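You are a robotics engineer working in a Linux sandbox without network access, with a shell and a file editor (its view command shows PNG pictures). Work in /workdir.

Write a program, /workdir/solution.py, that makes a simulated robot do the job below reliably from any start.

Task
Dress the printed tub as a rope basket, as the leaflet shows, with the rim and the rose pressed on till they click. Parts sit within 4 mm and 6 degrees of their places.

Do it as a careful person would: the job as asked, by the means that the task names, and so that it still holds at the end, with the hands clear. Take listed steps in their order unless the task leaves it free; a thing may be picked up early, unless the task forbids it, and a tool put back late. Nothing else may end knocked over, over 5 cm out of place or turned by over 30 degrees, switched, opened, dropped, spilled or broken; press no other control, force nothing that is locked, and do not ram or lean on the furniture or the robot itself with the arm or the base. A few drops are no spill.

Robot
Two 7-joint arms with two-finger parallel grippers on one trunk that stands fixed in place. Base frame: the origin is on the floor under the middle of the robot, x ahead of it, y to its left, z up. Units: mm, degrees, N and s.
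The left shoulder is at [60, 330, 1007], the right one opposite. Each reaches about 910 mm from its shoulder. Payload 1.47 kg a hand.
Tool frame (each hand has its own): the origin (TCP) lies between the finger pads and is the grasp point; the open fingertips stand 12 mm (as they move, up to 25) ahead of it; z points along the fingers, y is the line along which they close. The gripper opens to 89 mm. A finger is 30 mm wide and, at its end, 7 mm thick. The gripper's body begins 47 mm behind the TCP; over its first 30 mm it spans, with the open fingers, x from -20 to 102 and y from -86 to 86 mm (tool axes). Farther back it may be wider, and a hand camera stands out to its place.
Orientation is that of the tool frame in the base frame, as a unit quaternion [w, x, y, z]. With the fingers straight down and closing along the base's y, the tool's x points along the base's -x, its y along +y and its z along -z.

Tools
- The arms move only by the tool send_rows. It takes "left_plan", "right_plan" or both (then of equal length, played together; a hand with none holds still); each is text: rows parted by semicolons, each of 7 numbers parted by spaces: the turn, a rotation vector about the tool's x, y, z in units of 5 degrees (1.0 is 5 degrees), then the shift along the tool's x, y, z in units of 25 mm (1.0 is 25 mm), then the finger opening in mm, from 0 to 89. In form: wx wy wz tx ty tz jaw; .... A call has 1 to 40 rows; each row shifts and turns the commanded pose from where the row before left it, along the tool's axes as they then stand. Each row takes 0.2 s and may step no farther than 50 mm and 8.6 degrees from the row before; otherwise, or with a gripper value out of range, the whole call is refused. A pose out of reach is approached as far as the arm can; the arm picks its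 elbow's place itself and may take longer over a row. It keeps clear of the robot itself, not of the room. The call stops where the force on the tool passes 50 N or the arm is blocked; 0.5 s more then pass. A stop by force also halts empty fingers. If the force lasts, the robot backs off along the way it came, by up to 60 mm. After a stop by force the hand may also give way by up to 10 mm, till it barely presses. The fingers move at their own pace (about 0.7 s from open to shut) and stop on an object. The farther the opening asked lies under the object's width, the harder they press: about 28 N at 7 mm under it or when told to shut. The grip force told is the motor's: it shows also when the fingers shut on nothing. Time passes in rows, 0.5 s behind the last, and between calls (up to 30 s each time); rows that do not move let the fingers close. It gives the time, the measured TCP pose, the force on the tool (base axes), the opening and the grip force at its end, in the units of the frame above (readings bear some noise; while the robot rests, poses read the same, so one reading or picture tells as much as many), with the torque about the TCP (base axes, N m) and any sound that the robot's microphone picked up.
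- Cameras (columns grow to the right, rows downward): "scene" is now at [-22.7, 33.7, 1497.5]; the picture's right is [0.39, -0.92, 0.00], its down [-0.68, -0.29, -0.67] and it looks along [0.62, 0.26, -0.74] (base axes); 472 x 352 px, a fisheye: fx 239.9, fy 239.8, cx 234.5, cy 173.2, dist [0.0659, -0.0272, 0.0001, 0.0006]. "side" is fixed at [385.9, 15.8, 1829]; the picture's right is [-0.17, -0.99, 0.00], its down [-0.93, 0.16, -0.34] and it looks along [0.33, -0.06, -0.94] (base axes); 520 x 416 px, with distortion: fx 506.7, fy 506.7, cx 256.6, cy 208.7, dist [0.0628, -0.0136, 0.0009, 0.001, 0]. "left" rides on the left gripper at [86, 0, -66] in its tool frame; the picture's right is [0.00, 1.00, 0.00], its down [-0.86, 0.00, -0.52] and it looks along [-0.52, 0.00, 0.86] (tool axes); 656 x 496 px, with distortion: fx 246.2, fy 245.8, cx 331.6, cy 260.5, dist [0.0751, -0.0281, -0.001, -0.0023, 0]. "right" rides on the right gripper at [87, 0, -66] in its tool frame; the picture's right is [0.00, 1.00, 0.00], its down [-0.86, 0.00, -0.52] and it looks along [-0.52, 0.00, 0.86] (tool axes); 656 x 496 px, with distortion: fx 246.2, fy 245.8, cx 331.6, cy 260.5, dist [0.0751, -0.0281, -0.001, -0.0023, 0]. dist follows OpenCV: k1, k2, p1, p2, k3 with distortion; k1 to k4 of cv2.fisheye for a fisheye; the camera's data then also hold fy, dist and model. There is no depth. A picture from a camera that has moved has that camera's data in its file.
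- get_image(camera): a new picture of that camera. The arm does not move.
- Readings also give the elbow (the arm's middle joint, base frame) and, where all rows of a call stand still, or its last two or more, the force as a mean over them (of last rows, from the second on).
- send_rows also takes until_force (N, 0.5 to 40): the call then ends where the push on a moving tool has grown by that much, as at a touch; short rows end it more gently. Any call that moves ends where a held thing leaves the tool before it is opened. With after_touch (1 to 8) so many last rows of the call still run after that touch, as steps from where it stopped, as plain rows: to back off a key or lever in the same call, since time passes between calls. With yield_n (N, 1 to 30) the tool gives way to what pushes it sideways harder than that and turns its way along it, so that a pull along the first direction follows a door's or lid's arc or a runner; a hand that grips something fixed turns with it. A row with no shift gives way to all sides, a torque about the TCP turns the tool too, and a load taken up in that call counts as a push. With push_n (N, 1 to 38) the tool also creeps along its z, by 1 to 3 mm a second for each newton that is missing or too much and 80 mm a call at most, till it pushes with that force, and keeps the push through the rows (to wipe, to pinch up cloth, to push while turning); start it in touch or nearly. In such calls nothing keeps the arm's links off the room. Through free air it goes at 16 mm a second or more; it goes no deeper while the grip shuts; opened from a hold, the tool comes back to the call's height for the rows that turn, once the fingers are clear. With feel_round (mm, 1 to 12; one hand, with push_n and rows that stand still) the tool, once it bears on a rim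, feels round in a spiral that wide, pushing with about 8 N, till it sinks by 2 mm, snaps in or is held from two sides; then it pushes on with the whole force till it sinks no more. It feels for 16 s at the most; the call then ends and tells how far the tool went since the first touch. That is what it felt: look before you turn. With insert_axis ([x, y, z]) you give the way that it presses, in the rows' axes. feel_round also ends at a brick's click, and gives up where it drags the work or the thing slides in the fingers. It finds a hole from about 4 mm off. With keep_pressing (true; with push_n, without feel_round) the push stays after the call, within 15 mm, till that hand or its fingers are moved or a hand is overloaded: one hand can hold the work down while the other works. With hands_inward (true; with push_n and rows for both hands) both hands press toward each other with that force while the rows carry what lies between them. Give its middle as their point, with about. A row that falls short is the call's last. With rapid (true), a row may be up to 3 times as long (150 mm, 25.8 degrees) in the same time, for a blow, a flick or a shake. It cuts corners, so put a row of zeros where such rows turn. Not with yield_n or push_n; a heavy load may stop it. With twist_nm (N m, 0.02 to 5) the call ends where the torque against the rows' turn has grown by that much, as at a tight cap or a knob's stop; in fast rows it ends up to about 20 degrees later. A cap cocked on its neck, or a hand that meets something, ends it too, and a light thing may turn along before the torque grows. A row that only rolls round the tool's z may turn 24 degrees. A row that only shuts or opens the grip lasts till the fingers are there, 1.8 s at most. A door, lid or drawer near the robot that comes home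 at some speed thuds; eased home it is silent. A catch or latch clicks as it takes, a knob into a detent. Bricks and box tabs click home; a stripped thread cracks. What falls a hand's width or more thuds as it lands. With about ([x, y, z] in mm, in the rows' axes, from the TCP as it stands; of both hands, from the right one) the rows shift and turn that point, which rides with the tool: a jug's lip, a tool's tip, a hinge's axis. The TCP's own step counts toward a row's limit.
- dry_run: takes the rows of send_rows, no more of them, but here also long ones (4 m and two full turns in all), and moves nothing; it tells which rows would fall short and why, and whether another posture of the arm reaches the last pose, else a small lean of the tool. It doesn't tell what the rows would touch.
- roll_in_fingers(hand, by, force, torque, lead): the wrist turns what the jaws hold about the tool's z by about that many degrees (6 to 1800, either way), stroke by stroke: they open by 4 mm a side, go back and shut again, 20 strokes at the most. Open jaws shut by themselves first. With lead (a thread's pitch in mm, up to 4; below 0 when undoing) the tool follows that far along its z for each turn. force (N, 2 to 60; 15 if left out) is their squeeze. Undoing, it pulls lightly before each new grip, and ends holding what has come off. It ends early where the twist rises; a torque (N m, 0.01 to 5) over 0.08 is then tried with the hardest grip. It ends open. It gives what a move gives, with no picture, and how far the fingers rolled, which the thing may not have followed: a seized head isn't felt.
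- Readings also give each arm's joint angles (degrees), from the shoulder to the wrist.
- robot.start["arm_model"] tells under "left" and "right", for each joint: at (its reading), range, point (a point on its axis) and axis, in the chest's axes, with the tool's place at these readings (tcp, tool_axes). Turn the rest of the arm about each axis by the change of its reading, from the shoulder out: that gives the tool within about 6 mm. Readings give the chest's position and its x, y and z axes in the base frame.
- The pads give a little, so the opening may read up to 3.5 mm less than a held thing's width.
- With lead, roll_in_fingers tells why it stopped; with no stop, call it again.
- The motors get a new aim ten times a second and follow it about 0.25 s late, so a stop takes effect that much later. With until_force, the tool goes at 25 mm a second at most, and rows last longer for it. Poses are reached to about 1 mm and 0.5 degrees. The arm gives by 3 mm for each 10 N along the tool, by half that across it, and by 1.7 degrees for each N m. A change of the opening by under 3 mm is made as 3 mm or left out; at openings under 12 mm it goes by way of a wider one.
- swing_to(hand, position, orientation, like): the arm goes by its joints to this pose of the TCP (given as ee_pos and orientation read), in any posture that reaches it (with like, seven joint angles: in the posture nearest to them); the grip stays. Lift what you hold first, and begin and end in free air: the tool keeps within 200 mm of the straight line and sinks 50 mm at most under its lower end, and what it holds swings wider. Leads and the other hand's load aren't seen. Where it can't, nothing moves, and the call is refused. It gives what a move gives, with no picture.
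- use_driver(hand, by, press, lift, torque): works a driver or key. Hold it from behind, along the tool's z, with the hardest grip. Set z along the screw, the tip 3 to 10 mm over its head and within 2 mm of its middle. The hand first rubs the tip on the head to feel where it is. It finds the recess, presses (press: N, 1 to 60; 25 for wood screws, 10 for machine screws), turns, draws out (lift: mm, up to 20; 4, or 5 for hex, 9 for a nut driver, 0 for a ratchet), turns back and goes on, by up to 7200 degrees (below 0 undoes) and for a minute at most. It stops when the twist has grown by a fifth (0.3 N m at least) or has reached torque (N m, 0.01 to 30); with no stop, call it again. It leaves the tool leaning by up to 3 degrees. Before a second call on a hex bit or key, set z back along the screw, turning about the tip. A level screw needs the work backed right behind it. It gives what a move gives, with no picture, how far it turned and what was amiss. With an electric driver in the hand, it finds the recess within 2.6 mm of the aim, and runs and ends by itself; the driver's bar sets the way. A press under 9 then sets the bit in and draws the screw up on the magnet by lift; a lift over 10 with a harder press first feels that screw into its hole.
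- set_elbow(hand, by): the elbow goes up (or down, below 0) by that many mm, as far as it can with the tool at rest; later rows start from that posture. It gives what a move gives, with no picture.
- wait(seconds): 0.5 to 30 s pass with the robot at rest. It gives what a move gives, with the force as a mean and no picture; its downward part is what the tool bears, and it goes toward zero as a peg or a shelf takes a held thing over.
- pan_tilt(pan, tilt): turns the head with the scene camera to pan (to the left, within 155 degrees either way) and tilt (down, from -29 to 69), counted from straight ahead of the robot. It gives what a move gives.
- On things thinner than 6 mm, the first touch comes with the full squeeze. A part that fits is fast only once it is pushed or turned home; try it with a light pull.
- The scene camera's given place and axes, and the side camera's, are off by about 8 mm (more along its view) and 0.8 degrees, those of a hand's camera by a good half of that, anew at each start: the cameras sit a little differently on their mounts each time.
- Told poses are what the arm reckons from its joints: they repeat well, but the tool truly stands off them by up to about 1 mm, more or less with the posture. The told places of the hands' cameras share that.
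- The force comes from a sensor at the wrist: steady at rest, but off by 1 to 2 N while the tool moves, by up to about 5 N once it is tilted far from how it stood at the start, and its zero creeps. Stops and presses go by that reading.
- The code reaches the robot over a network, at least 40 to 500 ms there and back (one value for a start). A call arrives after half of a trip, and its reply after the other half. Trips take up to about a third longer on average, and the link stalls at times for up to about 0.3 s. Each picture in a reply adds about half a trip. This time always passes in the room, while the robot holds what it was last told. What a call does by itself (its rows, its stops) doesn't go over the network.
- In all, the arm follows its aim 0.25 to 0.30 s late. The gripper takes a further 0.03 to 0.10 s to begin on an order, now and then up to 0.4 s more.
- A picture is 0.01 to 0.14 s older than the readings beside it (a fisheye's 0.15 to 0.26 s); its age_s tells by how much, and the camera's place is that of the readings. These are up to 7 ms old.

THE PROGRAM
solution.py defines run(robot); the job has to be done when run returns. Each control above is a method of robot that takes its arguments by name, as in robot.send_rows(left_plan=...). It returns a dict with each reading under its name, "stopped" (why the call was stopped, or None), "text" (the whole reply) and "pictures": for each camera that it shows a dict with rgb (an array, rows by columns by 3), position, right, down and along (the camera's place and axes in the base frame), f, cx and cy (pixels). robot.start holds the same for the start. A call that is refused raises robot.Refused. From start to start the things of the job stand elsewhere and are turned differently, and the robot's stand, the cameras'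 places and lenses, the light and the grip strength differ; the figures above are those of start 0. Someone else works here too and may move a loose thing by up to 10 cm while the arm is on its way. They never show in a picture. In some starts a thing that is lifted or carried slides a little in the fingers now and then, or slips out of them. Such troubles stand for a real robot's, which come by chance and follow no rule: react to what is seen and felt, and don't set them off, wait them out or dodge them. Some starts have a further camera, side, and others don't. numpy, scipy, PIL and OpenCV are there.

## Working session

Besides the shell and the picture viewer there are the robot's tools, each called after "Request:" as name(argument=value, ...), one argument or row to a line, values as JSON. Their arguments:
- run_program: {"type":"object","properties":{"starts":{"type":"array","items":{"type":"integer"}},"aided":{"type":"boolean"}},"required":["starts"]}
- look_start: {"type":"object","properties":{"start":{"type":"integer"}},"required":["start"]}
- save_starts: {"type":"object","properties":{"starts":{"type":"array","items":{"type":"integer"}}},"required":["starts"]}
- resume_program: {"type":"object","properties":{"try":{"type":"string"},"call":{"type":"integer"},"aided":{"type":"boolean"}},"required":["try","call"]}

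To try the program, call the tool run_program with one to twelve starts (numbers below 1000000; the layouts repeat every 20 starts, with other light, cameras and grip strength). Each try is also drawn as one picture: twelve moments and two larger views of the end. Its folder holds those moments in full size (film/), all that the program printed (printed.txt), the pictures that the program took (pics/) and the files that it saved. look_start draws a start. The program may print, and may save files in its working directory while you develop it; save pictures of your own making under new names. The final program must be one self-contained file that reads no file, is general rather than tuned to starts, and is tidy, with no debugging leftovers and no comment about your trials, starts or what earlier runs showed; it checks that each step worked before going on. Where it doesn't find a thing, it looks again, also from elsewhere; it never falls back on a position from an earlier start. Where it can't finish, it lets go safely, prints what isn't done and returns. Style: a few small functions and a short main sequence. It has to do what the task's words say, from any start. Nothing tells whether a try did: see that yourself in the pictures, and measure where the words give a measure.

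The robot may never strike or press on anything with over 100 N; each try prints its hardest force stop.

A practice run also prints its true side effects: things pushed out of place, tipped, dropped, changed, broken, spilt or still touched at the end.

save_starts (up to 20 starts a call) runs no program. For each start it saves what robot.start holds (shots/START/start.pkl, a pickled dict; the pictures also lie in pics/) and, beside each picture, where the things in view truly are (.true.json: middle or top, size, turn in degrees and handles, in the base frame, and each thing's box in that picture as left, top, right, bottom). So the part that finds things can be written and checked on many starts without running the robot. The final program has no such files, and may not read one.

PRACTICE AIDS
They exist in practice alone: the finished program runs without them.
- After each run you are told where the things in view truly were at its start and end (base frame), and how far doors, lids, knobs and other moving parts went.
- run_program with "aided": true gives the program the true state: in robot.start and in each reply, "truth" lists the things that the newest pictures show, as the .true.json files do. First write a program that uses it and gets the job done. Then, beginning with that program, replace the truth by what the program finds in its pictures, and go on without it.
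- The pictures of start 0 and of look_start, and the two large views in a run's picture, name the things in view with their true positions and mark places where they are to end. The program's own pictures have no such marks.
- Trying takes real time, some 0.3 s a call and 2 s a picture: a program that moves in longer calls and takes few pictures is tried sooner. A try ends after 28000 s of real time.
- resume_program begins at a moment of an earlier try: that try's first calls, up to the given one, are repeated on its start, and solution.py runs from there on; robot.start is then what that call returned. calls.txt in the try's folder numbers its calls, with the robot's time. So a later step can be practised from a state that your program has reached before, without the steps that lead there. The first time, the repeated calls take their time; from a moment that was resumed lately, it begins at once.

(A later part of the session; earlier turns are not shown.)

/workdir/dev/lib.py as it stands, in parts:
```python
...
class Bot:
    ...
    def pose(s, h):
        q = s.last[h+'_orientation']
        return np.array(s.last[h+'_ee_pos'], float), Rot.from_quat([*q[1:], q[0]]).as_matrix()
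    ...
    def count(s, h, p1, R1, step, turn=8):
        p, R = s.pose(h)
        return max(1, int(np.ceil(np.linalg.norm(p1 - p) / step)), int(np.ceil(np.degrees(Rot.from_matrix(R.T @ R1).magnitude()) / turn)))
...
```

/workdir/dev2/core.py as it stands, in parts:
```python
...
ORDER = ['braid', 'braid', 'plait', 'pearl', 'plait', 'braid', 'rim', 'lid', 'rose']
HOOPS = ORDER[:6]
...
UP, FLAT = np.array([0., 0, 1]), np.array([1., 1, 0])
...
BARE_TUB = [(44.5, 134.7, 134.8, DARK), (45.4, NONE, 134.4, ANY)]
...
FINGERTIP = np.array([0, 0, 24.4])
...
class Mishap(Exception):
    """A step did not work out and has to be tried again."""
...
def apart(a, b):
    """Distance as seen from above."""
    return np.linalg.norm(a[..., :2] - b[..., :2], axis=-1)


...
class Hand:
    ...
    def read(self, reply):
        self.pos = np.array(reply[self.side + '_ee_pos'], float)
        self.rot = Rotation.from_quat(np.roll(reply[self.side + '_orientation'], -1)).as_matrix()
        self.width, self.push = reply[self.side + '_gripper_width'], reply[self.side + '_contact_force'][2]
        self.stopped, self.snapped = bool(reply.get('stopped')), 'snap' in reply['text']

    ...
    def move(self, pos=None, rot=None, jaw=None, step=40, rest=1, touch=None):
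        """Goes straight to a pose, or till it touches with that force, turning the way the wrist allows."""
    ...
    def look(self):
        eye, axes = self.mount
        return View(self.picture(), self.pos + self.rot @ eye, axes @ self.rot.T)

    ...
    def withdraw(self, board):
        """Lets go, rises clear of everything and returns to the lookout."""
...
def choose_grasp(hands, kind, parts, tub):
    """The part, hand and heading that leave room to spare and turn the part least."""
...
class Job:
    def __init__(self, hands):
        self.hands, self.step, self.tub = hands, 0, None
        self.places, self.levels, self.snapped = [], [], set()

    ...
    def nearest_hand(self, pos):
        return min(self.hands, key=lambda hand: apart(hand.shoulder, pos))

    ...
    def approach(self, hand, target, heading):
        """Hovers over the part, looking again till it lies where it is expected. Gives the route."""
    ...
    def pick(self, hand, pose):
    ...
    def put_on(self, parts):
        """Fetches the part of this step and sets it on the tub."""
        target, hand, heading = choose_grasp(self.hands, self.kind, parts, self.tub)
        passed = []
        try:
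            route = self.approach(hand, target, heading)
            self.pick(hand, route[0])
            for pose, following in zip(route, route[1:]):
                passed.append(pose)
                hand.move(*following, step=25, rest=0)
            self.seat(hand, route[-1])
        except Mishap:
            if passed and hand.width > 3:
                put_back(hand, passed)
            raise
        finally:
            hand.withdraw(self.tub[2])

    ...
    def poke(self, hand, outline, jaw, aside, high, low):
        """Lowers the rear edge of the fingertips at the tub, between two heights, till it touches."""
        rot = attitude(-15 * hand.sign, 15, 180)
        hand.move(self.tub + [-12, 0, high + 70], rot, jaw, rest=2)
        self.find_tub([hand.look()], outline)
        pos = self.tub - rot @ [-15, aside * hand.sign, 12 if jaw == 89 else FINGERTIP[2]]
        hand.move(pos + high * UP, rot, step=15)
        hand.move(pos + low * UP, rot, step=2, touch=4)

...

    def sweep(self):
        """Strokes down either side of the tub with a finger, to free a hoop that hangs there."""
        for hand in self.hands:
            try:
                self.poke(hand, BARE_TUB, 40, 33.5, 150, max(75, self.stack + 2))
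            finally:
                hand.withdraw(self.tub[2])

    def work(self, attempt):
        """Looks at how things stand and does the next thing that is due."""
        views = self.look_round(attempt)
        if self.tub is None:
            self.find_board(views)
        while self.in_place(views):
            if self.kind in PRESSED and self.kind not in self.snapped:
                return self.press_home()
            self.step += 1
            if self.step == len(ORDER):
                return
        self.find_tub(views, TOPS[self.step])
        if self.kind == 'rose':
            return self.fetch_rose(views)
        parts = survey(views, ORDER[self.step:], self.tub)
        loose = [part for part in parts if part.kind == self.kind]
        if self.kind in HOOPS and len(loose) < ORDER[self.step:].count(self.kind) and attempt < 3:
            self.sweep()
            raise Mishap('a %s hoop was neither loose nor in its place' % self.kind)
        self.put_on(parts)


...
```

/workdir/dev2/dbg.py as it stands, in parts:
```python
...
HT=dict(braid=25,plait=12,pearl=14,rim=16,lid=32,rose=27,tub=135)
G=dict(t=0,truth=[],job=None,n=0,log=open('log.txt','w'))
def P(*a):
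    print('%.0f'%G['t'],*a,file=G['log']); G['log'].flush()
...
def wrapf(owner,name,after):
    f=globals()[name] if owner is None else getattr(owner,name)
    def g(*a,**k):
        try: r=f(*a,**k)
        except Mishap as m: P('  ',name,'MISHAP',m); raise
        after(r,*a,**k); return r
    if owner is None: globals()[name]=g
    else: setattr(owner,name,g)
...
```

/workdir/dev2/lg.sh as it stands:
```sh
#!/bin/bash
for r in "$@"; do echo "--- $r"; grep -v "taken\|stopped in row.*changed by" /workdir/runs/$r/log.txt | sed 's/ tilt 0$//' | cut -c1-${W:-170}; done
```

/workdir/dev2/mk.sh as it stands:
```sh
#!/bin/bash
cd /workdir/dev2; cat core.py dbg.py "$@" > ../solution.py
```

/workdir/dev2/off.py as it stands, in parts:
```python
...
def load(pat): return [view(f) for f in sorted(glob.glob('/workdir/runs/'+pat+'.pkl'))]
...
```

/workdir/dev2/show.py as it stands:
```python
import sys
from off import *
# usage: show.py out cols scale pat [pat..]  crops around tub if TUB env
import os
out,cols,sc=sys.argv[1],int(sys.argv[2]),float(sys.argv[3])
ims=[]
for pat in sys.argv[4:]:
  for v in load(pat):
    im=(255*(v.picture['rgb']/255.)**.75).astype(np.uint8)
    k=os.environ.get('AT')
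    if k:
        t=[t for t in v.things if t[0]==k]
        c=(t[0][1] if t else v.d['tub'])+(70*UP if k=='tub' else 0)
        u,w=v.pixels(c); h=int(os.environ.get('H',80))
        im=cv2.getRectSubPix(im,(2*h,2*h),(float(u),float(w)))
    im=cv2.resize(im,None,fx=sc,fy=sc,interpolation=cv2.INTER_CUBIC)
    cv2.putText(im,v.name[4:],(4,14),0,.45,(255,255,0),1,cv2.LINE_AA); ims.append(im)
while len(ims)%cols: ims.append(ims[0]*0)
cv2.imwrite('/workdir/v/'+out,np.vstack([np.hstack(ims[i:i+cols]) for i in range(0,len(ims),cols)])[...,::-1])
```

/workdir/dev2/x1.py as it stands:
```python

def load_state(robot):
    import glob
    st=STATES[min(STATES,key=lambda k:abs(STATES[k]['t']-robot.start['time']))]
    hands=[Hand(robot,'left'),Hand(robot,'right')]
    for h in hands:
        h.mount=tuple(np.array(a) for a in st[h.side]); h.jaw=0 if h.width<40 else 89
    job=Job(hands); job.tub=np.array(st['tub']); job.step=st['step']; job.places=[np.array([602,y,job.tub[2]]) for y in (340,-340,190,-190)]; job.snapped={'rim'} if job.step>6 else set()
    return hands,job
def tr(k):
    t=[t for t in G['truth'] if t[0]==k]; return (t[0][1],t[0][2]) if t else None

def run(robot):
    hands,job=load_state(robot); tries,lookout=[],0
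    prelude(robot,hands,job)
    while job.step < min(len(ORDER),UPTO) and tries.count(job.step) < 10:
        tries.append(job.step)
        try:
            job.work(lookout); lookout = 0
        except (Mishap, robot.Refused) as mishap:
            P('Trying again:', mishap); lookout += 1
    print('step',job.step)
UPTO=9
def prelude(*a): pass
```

View /workdir/start0/pics/000_side.png

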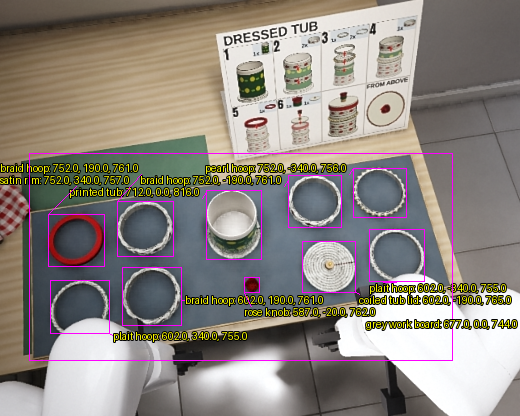

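```bash
cd /workdir/dev2; cat > e6.py <<'EOF'

# practice: at the steps in DROPS let go of the part that many mm before it is over the tub
_put=Job.put_on
def put_on(job,parts):
    if not DROPS.get(job.step): return _put(job,parts)
    d=DROPS[job.step].pop(0)
    target,hand,heading=choose_grasp(job.hands,job.kind,parts,job.tub)
    route=job.approach(hand,target,heading); job.pick(hand,route[0])
    try:
        for p in route[1:4]: hand.move(*p,step=25,rest=0)
        a,b=route[3][0],route[4][0]; u=(b-a)/np.linalg.norm(b-a)
        hand.move(b-d*u,route[4][1],step=25,rest=0)
        hand.move(jaw=hand.width+8,rest=3)
    except Mishap as m: P('slipped by itself')
    hand.withdraw(job.tub[2]); P('DROPPED',job.kind,d); 
    for h in job.hands: h.look()
    P('   now',[(t[0],t[1],t[2]) for t in G['truth'] if t[0]==job.kind],'#',G['n'])
    raise Mishap('practice drop')
Job.put_on=put_on
EOF
cat > e4.py <<'EOF'
DROPS={1:[50],2:[75],3:[30],4:[90],5:[70],6:[50],7:[50]}
UPTO=8
EOF
./mk.sh states.py x1.py e6.py e4.py; sed -n 335,345p core.py
```

```text
        except Mishap:
            self.go_to_lookout(swing=True)

    def press(self):
        """Presses straight down till something snaps or resists, then eases off. Tells whether it snapped."""
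        start, sent = self.pos, np.zeros(3)
        for _ in range(8):
            aim = start * FLAT + (self.pos[2] - 4) * UP
            sent += aim - self.pos
            self.move(aim, step=2)
            if self.snapped or self.push > 36 or start[2] - self.pos[2] > 7:
```

Request:
resume_program(
  try="033_start40",
  call=30,
  aided=true,
)

```text
start 40: the program ran to its end; ended at 498 s after 159 calls; force stops 0; side effects: none; picture: runs/043_start40/film.png
truly, at the start (base frame, mm): printed tub middle [712.0, 0.0, 816.0], turned -90.0 degrees; braid hoop middle [602.0, 190.0, 761.0], turned -90.0 degrees; braid hoop middle [752.0, -190.0, 761.0], turned -90.0 degrees; plait hoop middle [602.0, 340.0, 755.0], turned -90.0 degrees; pearl hoop middle [752.0, -340.0, 756.0], turned -90.0 degrees; plait hoop middle [602.0, -340.0, 755.0], turned -90.0 degrees; braid hoop middle [752.0, 190.0, 761.0], turned -90.0 degrees; coiled tub lid middle [602.0, -190.0, 765.0], turned -90.0 degrees; satin rim middle [752.0, 340.0, 757.0], turned -90.0 degrees; rose knob middle [587.0, -20.0, 762.0], turned -90.0 degrees
truly, at the end (base frame, mm): printed tub middle [714.0, 0.0, 816.0], turned -89.0 degrees; braid hoop middle [713.0, 2.0, 794.0], turned -89.0 degrees; braid hoop middle [713.0, 2.0, 769.0], turned -90.0 degrees; plait hoop middle [594.0, 117.0, 755.0], turned -103.0 degrees; pearl hoop middle [712.0, -15.0, 873.0], turned -94.0 degrees; plait hoop middle [713.0, 2.0, 813.0], turned -89.0 degrees; braid hoop middle [726.0, 135.0, 761.0], turned 79.0 degrees; coiled tub lid middle [602.0, -190.0, 765.0], turned -90.0 degrees; satin rim middle [752.0, 340.0, 757.0], turned -90.0 degrees; rose knob middle [587.0, -20.0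, 762.0], turned -90.0 degrees; grey work board middle [677.0, 0.0, 744.0], turned -90.0 degrees
step 3
```

```bash
cd /workdir/dev2; cat ../runs/043_start40/printed.txt; W=190 ./lg.sh 043_start40
```

```text
step 3
--- 043_start40
78    tub #2 [713.9   4.2 748.9] 0.59 err [ 1.9  4.2 -0.1]
78 == step 1 braid in place False ([36, 35], 58)
78    tub #2 [713.9   4.3 748.9] 0.59 err [ 1.9  4.3 -0.1]
78    survey #2 rim [753. 341.] 1.65 | rose [589. -17.] 0.55 | plait [ 602. -338.] 0.44 | pearl [ 751. -338.] 0.43 | plait [605. 341.] 0.41 | lid [ 603. -189.] 0.40 | braid [754.8 190.7 749.
78    grasp [754.8 190.7] left -26
92    survey #3 braid [752.8 192.4 748.6   0.3  -0.7] 0.38 err [ 0.8  2.4 -0.4] tilt 0 | plait [604. 341.] 0.32
103    picked 8.9 [-0.6 -0.4 -0.3]
116 DROPPED braid 50
116    now [('braid', array([602., 190., 749.]), 0), ('braid', array([711.,   1., 757.]), 0), ('braid', array([726., 135., 749.]), 180), ('braid', array([602., 190., 749.]), 0), ('braid', ar
116 Trying again: practice drop
121    tub #7 [712.9   3.1 748.9] 0.60 err [ 0.9  3.1 -0.1]
121 == step 1 braid in place False ([36, 36], 58)
121    tub #7 [712.9   3.1 748.9] 0.60 err [ 0.9  3.1 -0.1]
121    survey #7 rim [754. 341.] 1.64 | rose [588. -16.] 0.55 | pearl [ 752. -337.] 0.50 | lid [ 604. -188.] 0.45 | plait [ 603. -336.] 0.37 | plait [607. 340.] 0.33 | braid [728.7 135.3 749
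121    grasp [604.7 191.4] left -27
134    survey #8 rose [686.  68.] 0.36 | braid [603.1 191.4 748.3  -0.   -0.1] 0.35 err [ 1.1  1.4 -0.7] tilt 0 | plait [603. 341.] 0.24
145    picked 8.9 [ 0.  -0.1  0.2]
154    tub #9 [713.4   4.4 748.9] 0.50 err [ 1.4  4.4 -0.1]
169    tub #11 [713.    2.8 749. ] 0.60 err [1.  2.8 0. ]
169 == step 1 braid in place True ([61, 60], 58)
169    tub #11 [713.    2.8 749. ] 0.60 err [1.  2.8 0. ]
169 == step 2 plait in place False ([61, 60], 70)
169    tub #11 [713.    2.8 749. ] 0.60 err [1.  2.8 0. ]
169    survey #11 rim [754. 342.] 1.65 | rose [588. -16.] 0.55 | pearl [ 752. -337.] 0.50 | lid [ 603. -188.] 0.44 | plait [605.  341.  752.5  -1.   -3.3] 0.39 | plait [ 603.3 -336.7  751.5 
169    grasp [605. 341.] left -27
184    survey #12 plait [601.9 341.7 750.    0.7  -0.1] 0.46 err [-0.1  1.7  1. ] tilt 0 | rose [713. 187.] 0.29 | plait [759.8 337.  748.1   2.    0.9] 0.26 err [157.8  -3.   -0.9]
195    picked 8.9 [-0.7  0.4  0.3]
209 DROPPED plait 75
209    now [('plait', array([594., 117., 749.]), 180), ('plait', array([ 602., -340.,  749.]), 0), ('plait', array([594., 117., 749.]), 180), ('plait', array([ 602., -340.,  749.]), 0)] # 14
209 Trying again: practice drop
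214    tub #16 [712.9   2.7 749. ] 0.60 err [0.9 2.7 0. ]
214 == step 2 plait in place False ([61, 60], 70)
214    tub #16 [712.9   2.7 749. ] 0.60 err [0.9 2.7 0. ]
214    survey #16 rim [754. 340.] 1.64 | rose [588. -16.] 0.55 | pearl [ 752. -337.] 0.50 | lid [ 603. -188.] 0.44 | plait [ 603.8 -336.4  752.5    3.4   -0.8] 0.37 | braid [729. 135.] 0.30 
214    grasp [ 603.8 -336.4] right 27
228    survey #17 plait [ 601.7 -340.3  749.2    0.6   -0.9] 0.49 err [-0.3 -0.3  0.2] tilt 0 | lid [ 601. -196.] 0.44
239    picked 8.9 [0.3 0.  0.5]
249    tub #18 [712.   -0.5 749. ] 0.53 err [-0.  -0.5  0. ]
263    tub #20 [713.3   3.5 748.8] 0.60 err [ 0.3  2.5 -0.2]
263 == step 2 plait in place True ([73, 71], 70)
263    tub #20 [713.3   3.5 748.8] 0.60 err [ 0.3  2.5 -0.2]
263 == step 3 pearl in place False ([73, 71], 84)
263    tub #20 [713.3   3.6 748.8] 0.60 err [ 0.3  2.6 -0.2]
263    survey #20 rim [754. 340.] 1.64 | rose [588. -17.] 0.57 | pearl [ 751.1 -337.3  750.3    1.1    1. ] 0.45 | lid [ 603. -188.] 0.43 | plait [594. 122.] 0.33 | braid [729. 135.] 0.30
263    grasp [ 751.1 -337.3] right 27
278    survey #21 pearl [ 751.9 -339.3  747.9    1.    -0.2] 0.48 err [-0.1  0.7 -1.1] tilt 0 | lid [ 601. -185.] 0.38
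289    picked 8.9 [ 0.4 -0.6  0.2]
304 DROPPED pearl 30
304    now [('pearl', array([714. , -23. , 862.5]), 52), ('pearl', array([714. , -23. , 862.5]), 52)] # 23
304 Trying again: practice drop
309    tub #25 [712.6   3.  748.8] 0.56 err [-0.4  2.  -0.2]
309 == step 3 pearl in place False ([74, 81], 84)
309    tub #25 [712.6   3.  748.8] 0.56 err [-0.4  2.  -0.2]
309    survey #25 rim [755. 341.] 1.64 | rose [588. -16.] 0.54 | lid [ 603. -188.] 0.44 | braid [730. 136.] 0.30 | plait [598. 119.] 0.25
320    tub #26 [715.    1.5 748.8] 0.51 err [ 2.   0.5 -0.2]
330    poke left [731.5  31.9 862.9] (40, 33.5, 150, 86)
337    tub #27 [713.4   2.  748.8] 0.53 err [ 0.4  1.  -0.2]
346    poke right [731.1 -28.1 883.4] (40, 33.5, 150, 86)
351 Trying again: a pearl hoop was neither loose nor in its place
355    tub #29 [712.7   0.2 748.8] 0.57 err [-0.3 -0.8 -0.2]
355 == step 3 pearl in place False ([71, 90], 84)
355    tub #29 [712.7   0.2 748.8] 0.57 err [-0.3 -0.8 -0.2]
355    survey #29 rim [753. 339.] 1.56 | rose [588. -19.] 0.65 | lid [ 600. -187.] 0.47 | plait [593. 120.] 0.36 | braid [728. 135.] 0.32
366    tub #30 [716.    1.5 748.8] 0.51 err [ 3.   0.5 -0.2]
376    poke left [732.7  31.7 874.8] (40, 33.5, 150, 86)
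383    tub #31 [713.9   1.4 748.8] 0.53 err [ 0.9  0.4 -0.2]
392    poke right [730.9 -28.2 881.2] (40, 33.5, 150, 86)
397 Trying again: a pearl hoop was neither loose nor in its place
401    tub #33 [716.    3.3 748.8] 0.52 err [ 2.   3.3 -0.2]
401 == step 3 pearl in place False ([72, 71], 84)
401    tub #33 [715.8   3.4 748.8] 0.52 err [ 1.8  3.4 -0.2]
401    survey #33 rim [755. 342.] 1.61 | rose [589. -17.] 0.50 | lid [ 603. -189.] 0.45 | plait [594. 123.] 0.26 | braid [729. 137.] 0.26
401    choose_grasp MISHAP no pearl is in sight and reach
401    put_on MISHAP no pearl is in sight and reach
401 Trying again: no pearl is in sight and reach
414    tub #35 [713.8   3.7 748.8] 0.53 err [-0.2  3.7 -0.2]
414 == step 3 pearl in place False ([72, 70], 84)
414    tub #35 [713.8   3.6 748.8] 0.53 err [-0.2  3.6 -0.2]
414    survey #35 rim [754. 341.] 1.65 | rose [588. -16.] 0.54 | lid [ 603. -188.] 0.43 | plait [594. 123.] 0.32 | braid [729. 136.] 0.28
414    choose_grasp MISHAP no pearl is in sight and reach
414    put_on MISHAP no pearl is in sight and reach
414 Trying again: no pearl is in sight and reach
427    tub #37 [714.5   3.  748.8] 0.58 err [ 0.5  3.  -0.2]
427 == step 3 pearl in place False ([72, 72], 84)
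427    tub #37 [714.5   3.  748.8] 0.58 err [ 0.5  3.  -0.2]
427    survey #37 rim [756. 340.] 1.64 | rose [588. -16.] 0.55 | lid [ 603. -188.] 0.44 | braid [730. 135.] 0.30 | plait [598. 119.] 0.25
427    choose_grasp MISHAP no pearl is in sight and reach
427    put_on MISHAP no pearl is in sight and reach
427 Trying again: no pearl is in sight and reach
442    tub #39 [713.6   0.2 748.8] 0.60 err [-0.4  0.2 -0.2]
442 == step 3 pearl in place False ([72, 90], 84)
442    tub #39 [713.5   0.2 748.8] 0.60 err [-0.5  0.2 -0.2]
442    survey #39 rim [754. 339.] 1.54 | rose [588. -19.] 0.65 | lid [ 600. -187.] 0.47 | plait [594. 121.] 0.37 | braid [729. 135.] 0.32
442    choose_grasp MISHAP no pearl is in sight and reach
442    put_on MISHAP no pearl is in sight and reach
442 Trying again: no pearl is in sight and reach
457    tub #41 [715.2   4.2 748.8] 0.53 err [ 1.2  4.2 -0.2]
457 == step 3 pearl in place False ([71, 70], 84)
457    tub #41 [715.2   4.3 748.8] 0.53 err [ 1.2  4.3 -0.2]
457    survey #41 rim [754. 342.] 1.61 | rose [589. -16.] 0.52 | lid [ 603. -189.] 0.44 | braid [729. 135.] 0.26 | plait [597. 119.] 0.26
457    choose_grasp MISHAP no pearl is in sight and reach
457    put_on MISHAP no pearl is in sight and reach
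457 Trying again: no pearl is in sight and reach
470    tub #43 [714.    2.2 748.8] 0.55 err [-0.   2.2 -0.2]
470 == step 3 pearl in place False ([72, 70], 84)
470    tub #43 [714.    2.2 748.8] 0.55 err [-0.   2.2 -0.2]
470    survey #43 rim [754. 341.] 1.65 | rose [589. -17.] 0.56 | lid [ 603. -189.] 0.43 | plait [594. 122.] 0.32 | braid [729. 136.] 0.28
470    choose_grasp MISHAP no pearl is in sight and reach
470    put_on MISHAP no pearl is in sight and reach
470 Trying again: no pearl is in sight and reach
483    tub #45 [714.5   2.4 748.8] 0.58 err [ 0.5  2.4 -0.2]
483 == step 3 pearl in place False ([73, 72], 84)
483    tub #45 [714.5   2.4 748.8] 0.58 err [ 0.5  2.4 -0.2]
483    survey #45 rim [754. 340.] 1.64 | rose [588. -17.] 0.53 | lid [ 603. -188.] 0.44 | braid [728. 134.] 0.30 | plait [596. 118.] 0.26
483    choose_grasp MISHAP no pearl is in sight and reach
483    put_on MISHAP no pearl is in sight and reach
483 Trying again: no pearl is in sight and reach
496    tub #47 [714.1   0.6 748.8] 0.60 err [ 0.1  0.6 -0.2]
496 == step 3 pearl in place False ([72, 90], 84)
496    tub #47 [714.1   0.6 748.8] 0.60 err [ 0.1  0.6 -0.2]
496    survey #47 rim [753. 339.] 1.55 | rose [589. -19.] 0.65 | lid [ 601. -187.] 0.47 | plait [594. 120.] 0.37 | braid [729. 135.] 0.32
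496    choose_grasp MISHAP no pearl is in sight and reach
496    put_on MISHAP no pearl is in sight and reach
496 Trying again: no pearl is in sight and reach
```

View /workdir/runs/043_start40/film.png

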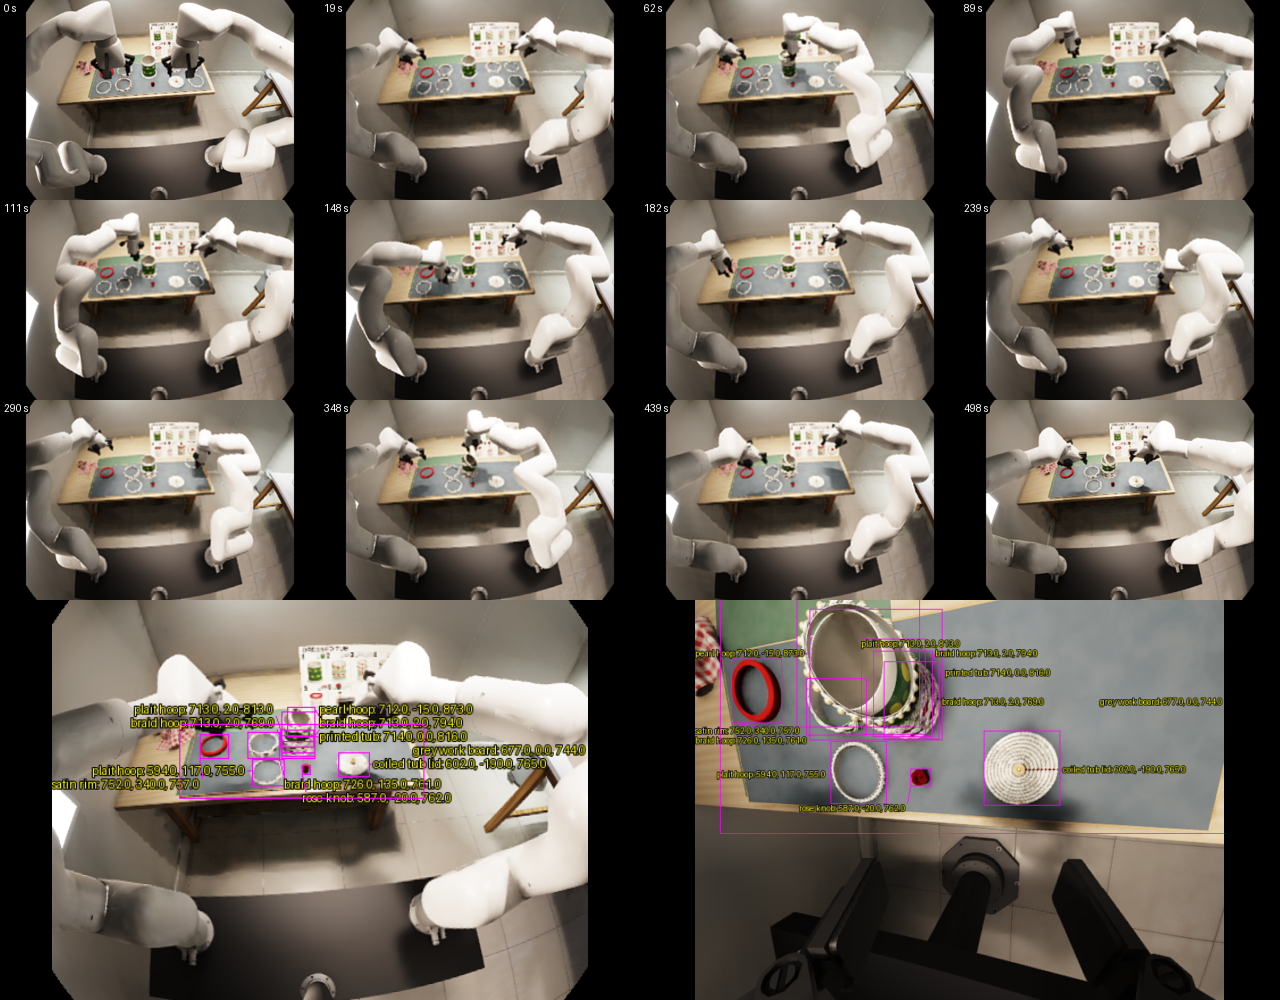

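```bash
cd /workdir/dev2; for r in /workdir/runs/0[23]*; do [ -f $r/log.txt ] && awk -v r=${r##*/} '/picked/{t=$1} /grasp \[/{g=$3" "$4" "$5} /left the tool/{print r, "after", $1-t, "s at", $2,$3,$4,$5,$6,k,"from",g} /== step/{k=$5}' $r/log.txt; done | grep -v "^03[4-9]" | head -50; AT=tub H=90 python show.py hang.png 4 1.7 '043_start40/02[4-7]*' '043_start40/03[0-3]*'
```

```text
023_start2 after 6 s at right [ 616. -174.4 936.6] plait from [ 601.2 -337.1]
023_start4 after 5 s at right [ 683.3 -186. 918.6] pearl from [ 752.3 -339.4]
023_start5 after 9 s at left [664.2 25.3 931.3] F braid from [753.3 189.6] left
023_start5 after 1 s at left [553.5 214.8 833.3] F braid from [603.8 189.3] left
023_start5 after 3 s at right [580.4 -20.5 893.8] F rose from [587.7 -19.1] right
023_start8 after 6 s at right [ 616. -173.3 934.4] plait from [ 601.5 -337.8]
023_start8 after 5 s at left [696.5 182. 944.7] F braid from [753.2 188.9] left
023_start8 after 5 s at left [695.5 180.2 933.4] F braid from [746.7 154.9] left
031_start13 after 5 s at right [ 683.4 -183.5 907.9] pearl from [ 754.7 -338.8]
031_start15 after 1 s at right [ 553.6 -364.3 823.5] plait from [ 604.1 -337.8]
031_start19 after 4 s at left [599.4 224.6 824.4] F plait from [602.8 337.7] left
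031_start19 after 3 s at left [611.9 170.7 822.6] F plait from [628.3 237.3] left
032_start15 after 5 s at right [ 626.5 -138.4 917.1] lid from [ 603.3 -189.5]
032_start16 after 4 s at right [ 610.9 -180.7 823.5] plait from [ 601.8 -338.3]
032_start16 after 4 s at right [ 627.2 -133.7 950.9] lid from [ 602.9 -188.9]
032_start24 after 3 s at right [ 696.5 -182.9 894. braid from [ 751.9 -189.4]
032_start28 after 5 s at right [ 697.5 -182.6 944.9] braid from [ 754.9 -190.1]
033_start41 after 7 s at right [676.2 -3.3 962.4] F rose from [589.5 -21. ]
033_start43 after 6 s at left [684.6 175.3 937. ] rim from [752.1 339.9] left
033_start46 after 7 s at right [665.4 -20.1 946.9] F braid from [ 755.7 -189.
033_start49 after 3 s at right [ 696.6 -180.3 895.4] braid from [ 753.5 -189.2]
```

View /workdir/v/hang.png

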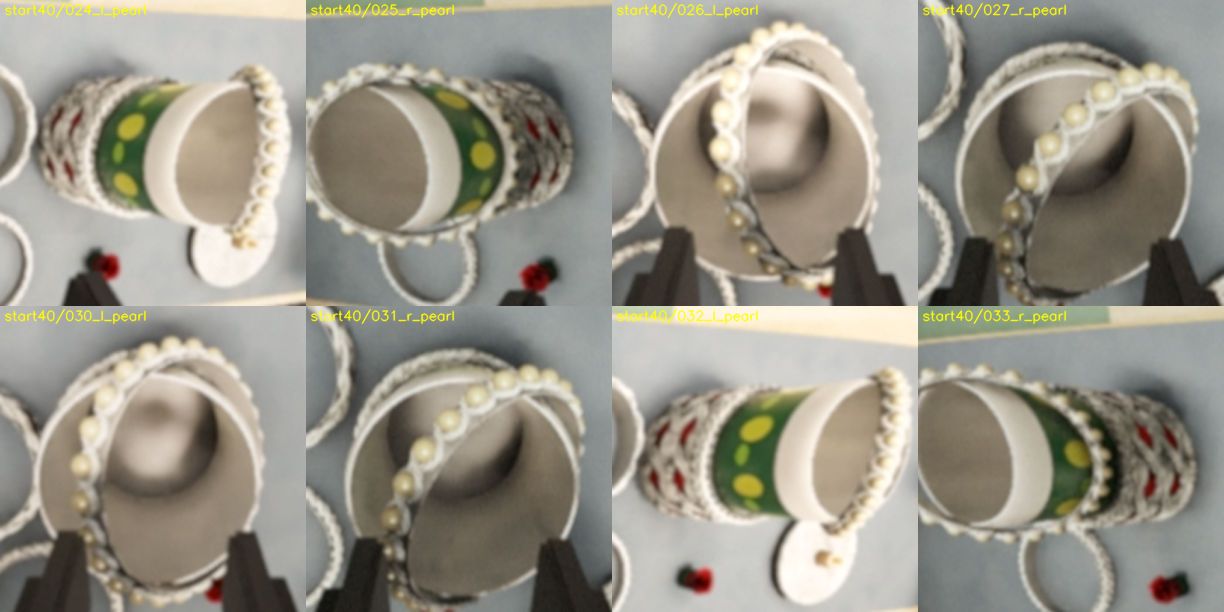

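```bash
cd /workdir/dev2; cp core.py core_v3.py; python - <<'EOF'
s=open('core.py').read()
def rep(a,b):
    global s
    assert s.count(a)==1,(a,s.count(a)); s=s.replace(a,b)
rep("self.hands, self.step, self.tub = hands, 0, None\n","self.hands, self.step, self.tub, self.source = hands, 0, None, None\n")
rep("""            self.pick(hand, route[0])
            for pose""","""            self.pick(hand, route[0])
            self.source = target.pose[:3]
            for pose""")
rep("""        pos = self.tub - rot @ [-15, aside * hand.sign, 12 if jaw == 89 else FINGERTIP[2]]
""","""        pos = self.tub + aside - rot @ [-15, 0, 12 if jaw == 89 else FINGERTIP[2]]
""")
rep('''    def sweep(self):
''','''    def unhook(self):
        """Draws the fingertips across the tub's mouth, the way the hoop came, to free it from the lip."""
        hand, back = self.nearest_hand(self.source), (self.source - self.tub) * FLAT / apart(self.source, self.tub)
        try:
            self.poke(hand, BARE_TUB, 4, 33 * back - [14, 0, 0], 175, 138)
            hand.move(hand.pos - 73 * back, step=3, touch=4)
        finally:
            hand.withdraw(self.tub[2])

    def sweep(self):
''')
rep("self.poke(hand, BARE_TUB, 40, 33.5, 150,","self.poke(hand, BARE_TUB, 40, [8.7, 32.4 * hand.sign, 0], 150,")
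rep("""            self.step += 1
            if self.step == len""","""            self.step, self.source = self.step + 1, None
            if self.step == len""")
rep("""        if self.kind in HOOPS and len(loose) < ORDER[self.step:].count(self.kind) and attempt < 3:
            self.sweep()
""","""        if self.kind in HOOPS and self.source is not None and len(loose) < ORDER[self.step:].count(self.kind) and attempt < 5:
            self.unhook() if attempt % 2 else self.sweep()
""")
open('core.py','w').write(s)
s=open('e6.py').read()
rep("job.pick(hand,route[0])\n","job.pick(hand,route[0]); job.source=target.pose[:3]\n")
rep("for h in job.hands: h.look()\n    P('   now',[(t[0],t[1],t[2]) for t in G['truth'] if t[0]==job.kind],'#',G['n'])","now(job)")
s+='''
def now(job,*a):
    for h in job.hands: h.look()
    P('   now #%d'%G['n'],*sorted({'%s %s %s'%t for t in G['truth'] if t[0] in (job.kind,'tub') and (t[2] or t[0]=='tub' or np.linalg.norm(t[1][:2]-[712,0])<170 and (t[1][2]<752 or t[1][2]>735+job.stack-HT[job.kind]))}))
for n in ('unhook','sweep'): wrapf(Job,n,lambda r,s:now(s))
'''
open('e6.py','w').write(s)
EOF
cat > e4.py <<'EOF'
DROPS={1:[28],2:[18],3:[30],4:[36],5:[12]}
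UPTO=6
EOF
./mk.sh states.py x1.py e6.py e4.py
cat > lq.sh <<'EOF'
#!/bin/bash
for r in "$@"; do echo "--- $r"; grep -v "taken\|  tub #\|survey #\|picked\|MISHAP\|practice drop" /workdir/runs/$r/log.txt | sed 's/ tilt 0$//' | cut -c1-${W:-170}; done
EOF
chmod +x lq.sh
```

```text
(no output)
```

Request:
resume_program(
  try="033_start40",
  call=30,
  aided=true,
)

```text
start 40: the program ran to its end; ended at 727 s after 243 calls; force stops 0; side effects: none; picture: runs/044_start40/film.png
truly, at the start (base frame, mm): printed tub middle [712.0, 0.0, 816.0], turned -90.0 degrees; braid hoop middle [602.0, 190.0, 761.0], turned -90.0 degrees; braid hoop middle [752.0, -190.0, 761.0], turned -90.0 degrees; plait hoop middle [602.0, 340.0, 755.0], turned -90.0 degrees; pearl hoop middle [752.0, -340.0, 756.0], turned -90.0 degrees; plait hoop middle [602.0, -340.0, 755.0], turned -90.0 degrees; braid hoop middle [752.0, 190.0, 761.0], turned -90.0 degrees; coiled tub lid middle [602.0, -190.0, 765.0], turned -90.0 degrees; satin rim middle [752.0, 340.0, 757.0], turned -90.0 degrees; rose knob middle [587.0, -20.0, 762.0], turned -90.0 degrees
truly, at the end (base frame, mm): printed tub middle [707.0, 14.0, 816.0], turned -90.0 degrees; braid hoop middle [707.0, 13.0, 794.0], turned -91.0 degrees; braid hoop middle [707.0, 15.0, 769.0], turned -90.0 degrees; plait hoop middle [640.0, 115.0, 769.0], turned 140.0 degrees; pearl hoop middle [709.0, 13.0, 872.0], turned -85.0 degrees; plait hoop middle [707.0, 13.0, 813.0], turned -90.0 degrees; braid hoop middle [726.0, 137.0, 761.0], turned 80.0 degrees; coiled tub lid middle [602.0, -190.0, 765.0], turned -90.0 degrees; satin rim middle [752.0, 340.0, 757.0], turned -90.0 degrees; rose knob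 middle [587.0, -20.0, 762.0], turned -90.0 degrees; grey work board middle [677.0, 0.0, 744.0], turned -90.0 degrees
step 3
```

```bash
cd /workdir/dev2; ./lq.sh 044_start40
```

```text
--- 044_start40
78 == step 1 braid in place False ([36, 35], 58)
78    grasp [754.8 190.8] left -27
121 DROPPED braid 28
121    now #5 braid [726. 137. 749.] 180 tub [712.   0. 749.] 0
126 == step 1 braid in place False ([36, 36], 58)
126    grasp [605.4 191.6] left -26
167      left [663.6  27.4 908.9] F 0.9 w 8.9 ['stopped in row 19 (left hand): the force on the tool changed by as much as '] 
175 == step 1 braid in place True ([62, 59], 58)
175 == step 2 plait in place False ([62, 59], 70)
175    grasp [604.9 340.5] left -26
217 DROPPED plait 18
217    now #14 plait [701.  32. 856.] 65 tub [712.   1. 749.] 0
222 == step 2 plait in place False ([73, 59], 70)
240      left [698.5  29.2 923.7] F 1.0 w 4.1 ['stopped in row 19 (left hand): the force on the tool changed by as much as '] 
240    poke left [698.5  29.2 923.7] (4, array([-24.1,  31.4,   0. ]), 175, 138)
251    now #19 plait [640.  115.  763.5] 165 tub [712.   1. 749.] 0
251 Trying again: a plait hoop was neither loose nor in its place
257 == step 2 plait in place False ([64, 60], 70)
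278    poke left [730.9  31.5 853.1] (40, [8.7, 32.4, 0], 150, 75)
297    poke right [729.5 -28.7 852.2] (40, [8.7, -32.4, 0], 150, 75)
302    now #25 plait [640.  115.  763.5] 165 tub [712.   1. 749.] 0
302 Trying again: a plait hoop was neither loose nor in its place
307 == step 2 plait in place False ([62, 58], 70)
328    poke left [698.4  30.5 914. ] (4, array([-24.2,  31.4,   0. ]), 175, 138)
339    now #30 plait [640.  115.  763.5] 165 tub [712.   1. 749.] 0
339 Trying again: a plait hoop was neither loose nor in its place
343 == step 2 plait in place False ([62, 59], 70)
366    poke left [731.3  32.4 851.5] (40, [8.7, 32.4, 0], 150, 75)
386    poke right [729.6 -27.7 851.5] (40, [8.7, -32.4, 0], 150, 75)
391    now #36 plait [640.  115.  763.5] 165 tub [712.   1. 749.] 0
391 Trying again: a plait hoop was neither loose nor in its place
396 == step 2 plait in place False ([63, 58], 70)
396    grasp [ 602.8 -336.8] right 27
436      right [665.  -23.4 908.5] F -0.2 w 8.9 ['stopped in row 12 (right hand): the force on the tool changed by as much as'] 
444 == step 2 plait in place True ([74, 71], 70)
444 == step 3 pearl in place False ([74, 71], 84)
444    grasp [ 751.  -337.6] right 27
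485 DROPPED pearl 30
485    now #45 pearl [714. -23. 862.] 52 tub [712.   1. 749.] 0
490 == step 3 pearl in place False ([75, 81], 84)
510    poke right [710.9 -28.4 914.1] (4, array([-10.1, -32.8,   0. ]), 175, 138)
521    now #50 pearl [711.    6.  864.5] 16 tub [711.   8. 749.] 0
521 Trying again: a pearl hoop was neither loose nor in its place
526 == step 3 pearl in place False ([74, 72], 84)
549    poke left [729.8  39.1 861.6] (40, [8.7, 32.4, 0], 150, 86)
564      right [727.3 -26.7 894. ] F -0.6 w 40.1 ['stopped in row 20 (right hand): the force on the tool changed by as much as'] 
564    poke right [727.3 -26.7 894. ] (40, [8.7, -32.4, 0], 150, 86)
569    now #56 pearl [711.   1. 865.] 18 tub [710.   3. 749.] 0
569 Trying again: a pearl hoop was neither loose nor in its place
574 == step 3 pearl in place False ([73, 70], 84)
596    poke right [707.8 -26.6 914.3] (4, array([-10.3, -32.8,   0. ]), 175, 138)
608    now #61 pearl [709.   8. 865.] 18 tub [707.   9. 749.] 0
608 Trying again: a pearl hoop was neither loose nor in its place
612 == step 3 pearl in place False ([73, 71], 84)
631      left [722.2  41.5 887.7] F 1.4 w 40.1 ['stopped in row 23 (left hand): the force on the tool changed by as much as '] 
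631    poke left [722.2  41.5 887.7] (40, [8.7, 32.4, 0], 150, 86)
650    poke right [718.9 -23.6 861.7] (40, [8.7, -32.4, 0], 150, 86)
655    now #67 pearl [709.  13. 865.] 17 tub [707.  14. 749.] 0
655 Trying again: a pearl hoop was neither loose nor in its place
660 == step 3 pearl in place False ([73, 70], 84)
660 Trying again: no pearl is in sight and reach
673 == step 3 pearl in place False ([74, 70], 84)
673 Trying again: no pearl is in sight and reach
687 == step 3 pearl in place False ([72, 70], 84)
687 Trying again: no pearl is in sight and reach
699 == step 3 pearl in place False ([73, 70], 84)
699 Trying again: no pearl is in sight and reach
712 == step 3 pearl in place False ([74, 69], 84)
712 Trying again: no pearl is in sight and reach
726 == step 3 pearl in place False ([74, 70], 84)
726 Trying again: no pearl is in sight and reach
```

```bash
cd /workdir/dev2; cat off.py; cat > t24.py <<'EOF'
from off import *
import glob,pickle
n=0
for f in sorted(glob.glob('/workdir/runs/0[2-4]*/*.pkl')):
    d=pickle.load(open(f,'rb'))
    T=[t for t in d.get('truth') or [] if 'hoop' in t['name'] or 'rim' in t['name'] or 'lid' in t['name']]
    T=[t for t in T if np.hypot(t['centre'][0]-712,t['centre'][1])>80 and (2<t['tilt']<178 or t['foot_top_z'][0]>752) and t['foot_top_z'][0]<800]
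    if T: print(f[14:],[(t['name'][:5],t['centre'],t['tilt']) for t in T])
EOF
python t24.py | awk '{k=$0; sub(/\/[^ ]*/,"",k); if(k!=p) print; p=k}' | cut -c1-160
```

```text
import sys,glob,pickle,time
sys.path.insert(0,'/workdir/dev2')
from core import *
import core
np.set_printoptions(precision=1, suppress=True, linewidth=190)
NM={'braid hoop':'braid','plait hoop':'plait','pearl hoop':'pearl','satin rim':'rim','coiled tub lid':'lid','rose knob':'rose','printed tub':'tub'}
HT=dict(braid=25,plait=12,pearl=14,rim=16,lid=32,rose=27,tub=135)
ld=lambda f:pickle.load(open(f,'rb'))
OLD=['014_start3']+['015_start%d'%s for s in (0,1,4,5,6,7)]
CAL=ld('/tmp/cals.pkl')
def view(f):
    d=ld(f); p,R=d['pose']; e,A=d['mount'] if 'mount' in d else CAL[f.split('/')[-2],d['side'][0]][:2]
    v=View(d['pic'],p+R@e,A@R.T); v.name=f.split('/')[-2]+'/'+f.split('/')[-1][:-4]; v.p,v.R,v.width,v.d=p,R,d['width'],d
    v.things=[(NM[t['name']],np.array([*t['centre'][:2],(t['foot_top_z'][0]+t['foot_top_z'][1]-HT[NM[t['name']]])/2]),t['tilt']) for t in d['truth'] or [] if t['name'] in NM]
    return v
def load(pat): return [view(f) for f in sorted(glob.glob('/workdir/runs/'+pat+'.pkl'))]
def draw(v,edges,pose,im=None,s=2,col=(255,0,255)):
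    if im is None: im=cv2.resize((255*(v.picture['rgb']/255.)**.7).astype(np.uint8),None,fx=s,fy=s,interpolation=cv2.INTER_CUBIC)
    pose=np.r_[pose,0,0][:5]; A=frames(pose); out=spokes(72)@A.T
    for r,n,f,h in edges:
        z=np.where(out@(v.eye-pose[:3])>r,n,f); P=(pose[:3]+r*out+z[:,None]*A[:,2])[np.isfinite(z)]
        for u,w in zip(*v.pixels(P)): cv2.circle(im,(int(((u+.5)*s-.5)*16),int(((w+.5)*s-.5)*16)),16,col,-1,cv2.LINE_AA,4)
    return im
from scipy.optimize import minimize
N=np.nan
def tubof(v): 
    t=[t for t in v.things if t[0]=='tub']; return t[0][1] if t else None
def topof(v):
    tub=tubof(v)
    if tub is None: return None
    on=[t for t in v.things if apart(t[1],tub)<6 and t[0]!='tub' and t[2]<3 and t[1][2]-tub[2]<{'rim':126,'lid':135,'rose':159}.get(t[0],110)]
    return max(on,key=lambda t:t[1][2])[0] if on else 'none'
def refit(pairs,edges,gap=1.0):
    out=[]
    for e in edges:
        x0=np.array(e[:3],float); ok=np.isfinite(x0)
        def f(x):
            y=x0.copy(); y[ok]=x
            return -np.mean([match(v,[(*y,e[3])],np.r_[p,0,0][None],gap)[0,0] for v,p in pairs])+2e-4*((x-x0[ok])**2).sum()
        r=minimize(f,x0[ok],method='Nelder-Mead',options=dict(xatol=.05,fatol=1e-4,initial_simplex=x0[ok]+np.vstack([np.zeros(ok.sum()),1.5*np.eye(ok.sum())])))
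        y=x0.copy(); y[ok]=r.x; out.append((*y.round(1),e[3])); print('    ',y.round(1),'%.2f -> %.2f'%(-f(x0[ok]),-r.fun))
    return out
def trial(tag,pairs,edges,spread,noise,lim=5):
    E=[];S=[]
    for v,p in pairs:
        q,s=fit(v,edges,np.r_[p,0,0]+np.random.uniform(-1,1,5)*noise,spread); E.append(q-np.r_[p,0,0]); S.append(s)
        if np.abs(E[-1][:3]).max()>lim: print('      ',v.name,E[-1],round(s,2))
    E=np.array(E); print('  ',tag,'n',len(E),'mean',E.mean(0)[:3],'sd',E.std(0)[:3],'max',abs(E).max(0),'score %.2f min %.2f max %.2f'%(np.mean(S),min(S),max(S)))
    return E
023_start2/016_l_plait.pkl [('plait', [665.0, -149.0, 763.0], 8)]
023_start8/024_l_plait.pkl [('plait', [665.0, -147.0, 763.0], 8)]
031_start19/027_l_plait.pkl [('plait', [655.0, 151.0, 768.0], 13)]
032_start16/016_l_plait.pkl [('plait', [646.0, -198.0, 768.0], 13)]
038_start41/001_l_rose.pkl [('braid', [776.0, 114.0, 794.0], 0), ('braid', [776.0, 114.0, 769.0], 0)]
044_start40/018_l_plait.pkl [('plait', [640.0, 115.0, 769.0], 165)]
```

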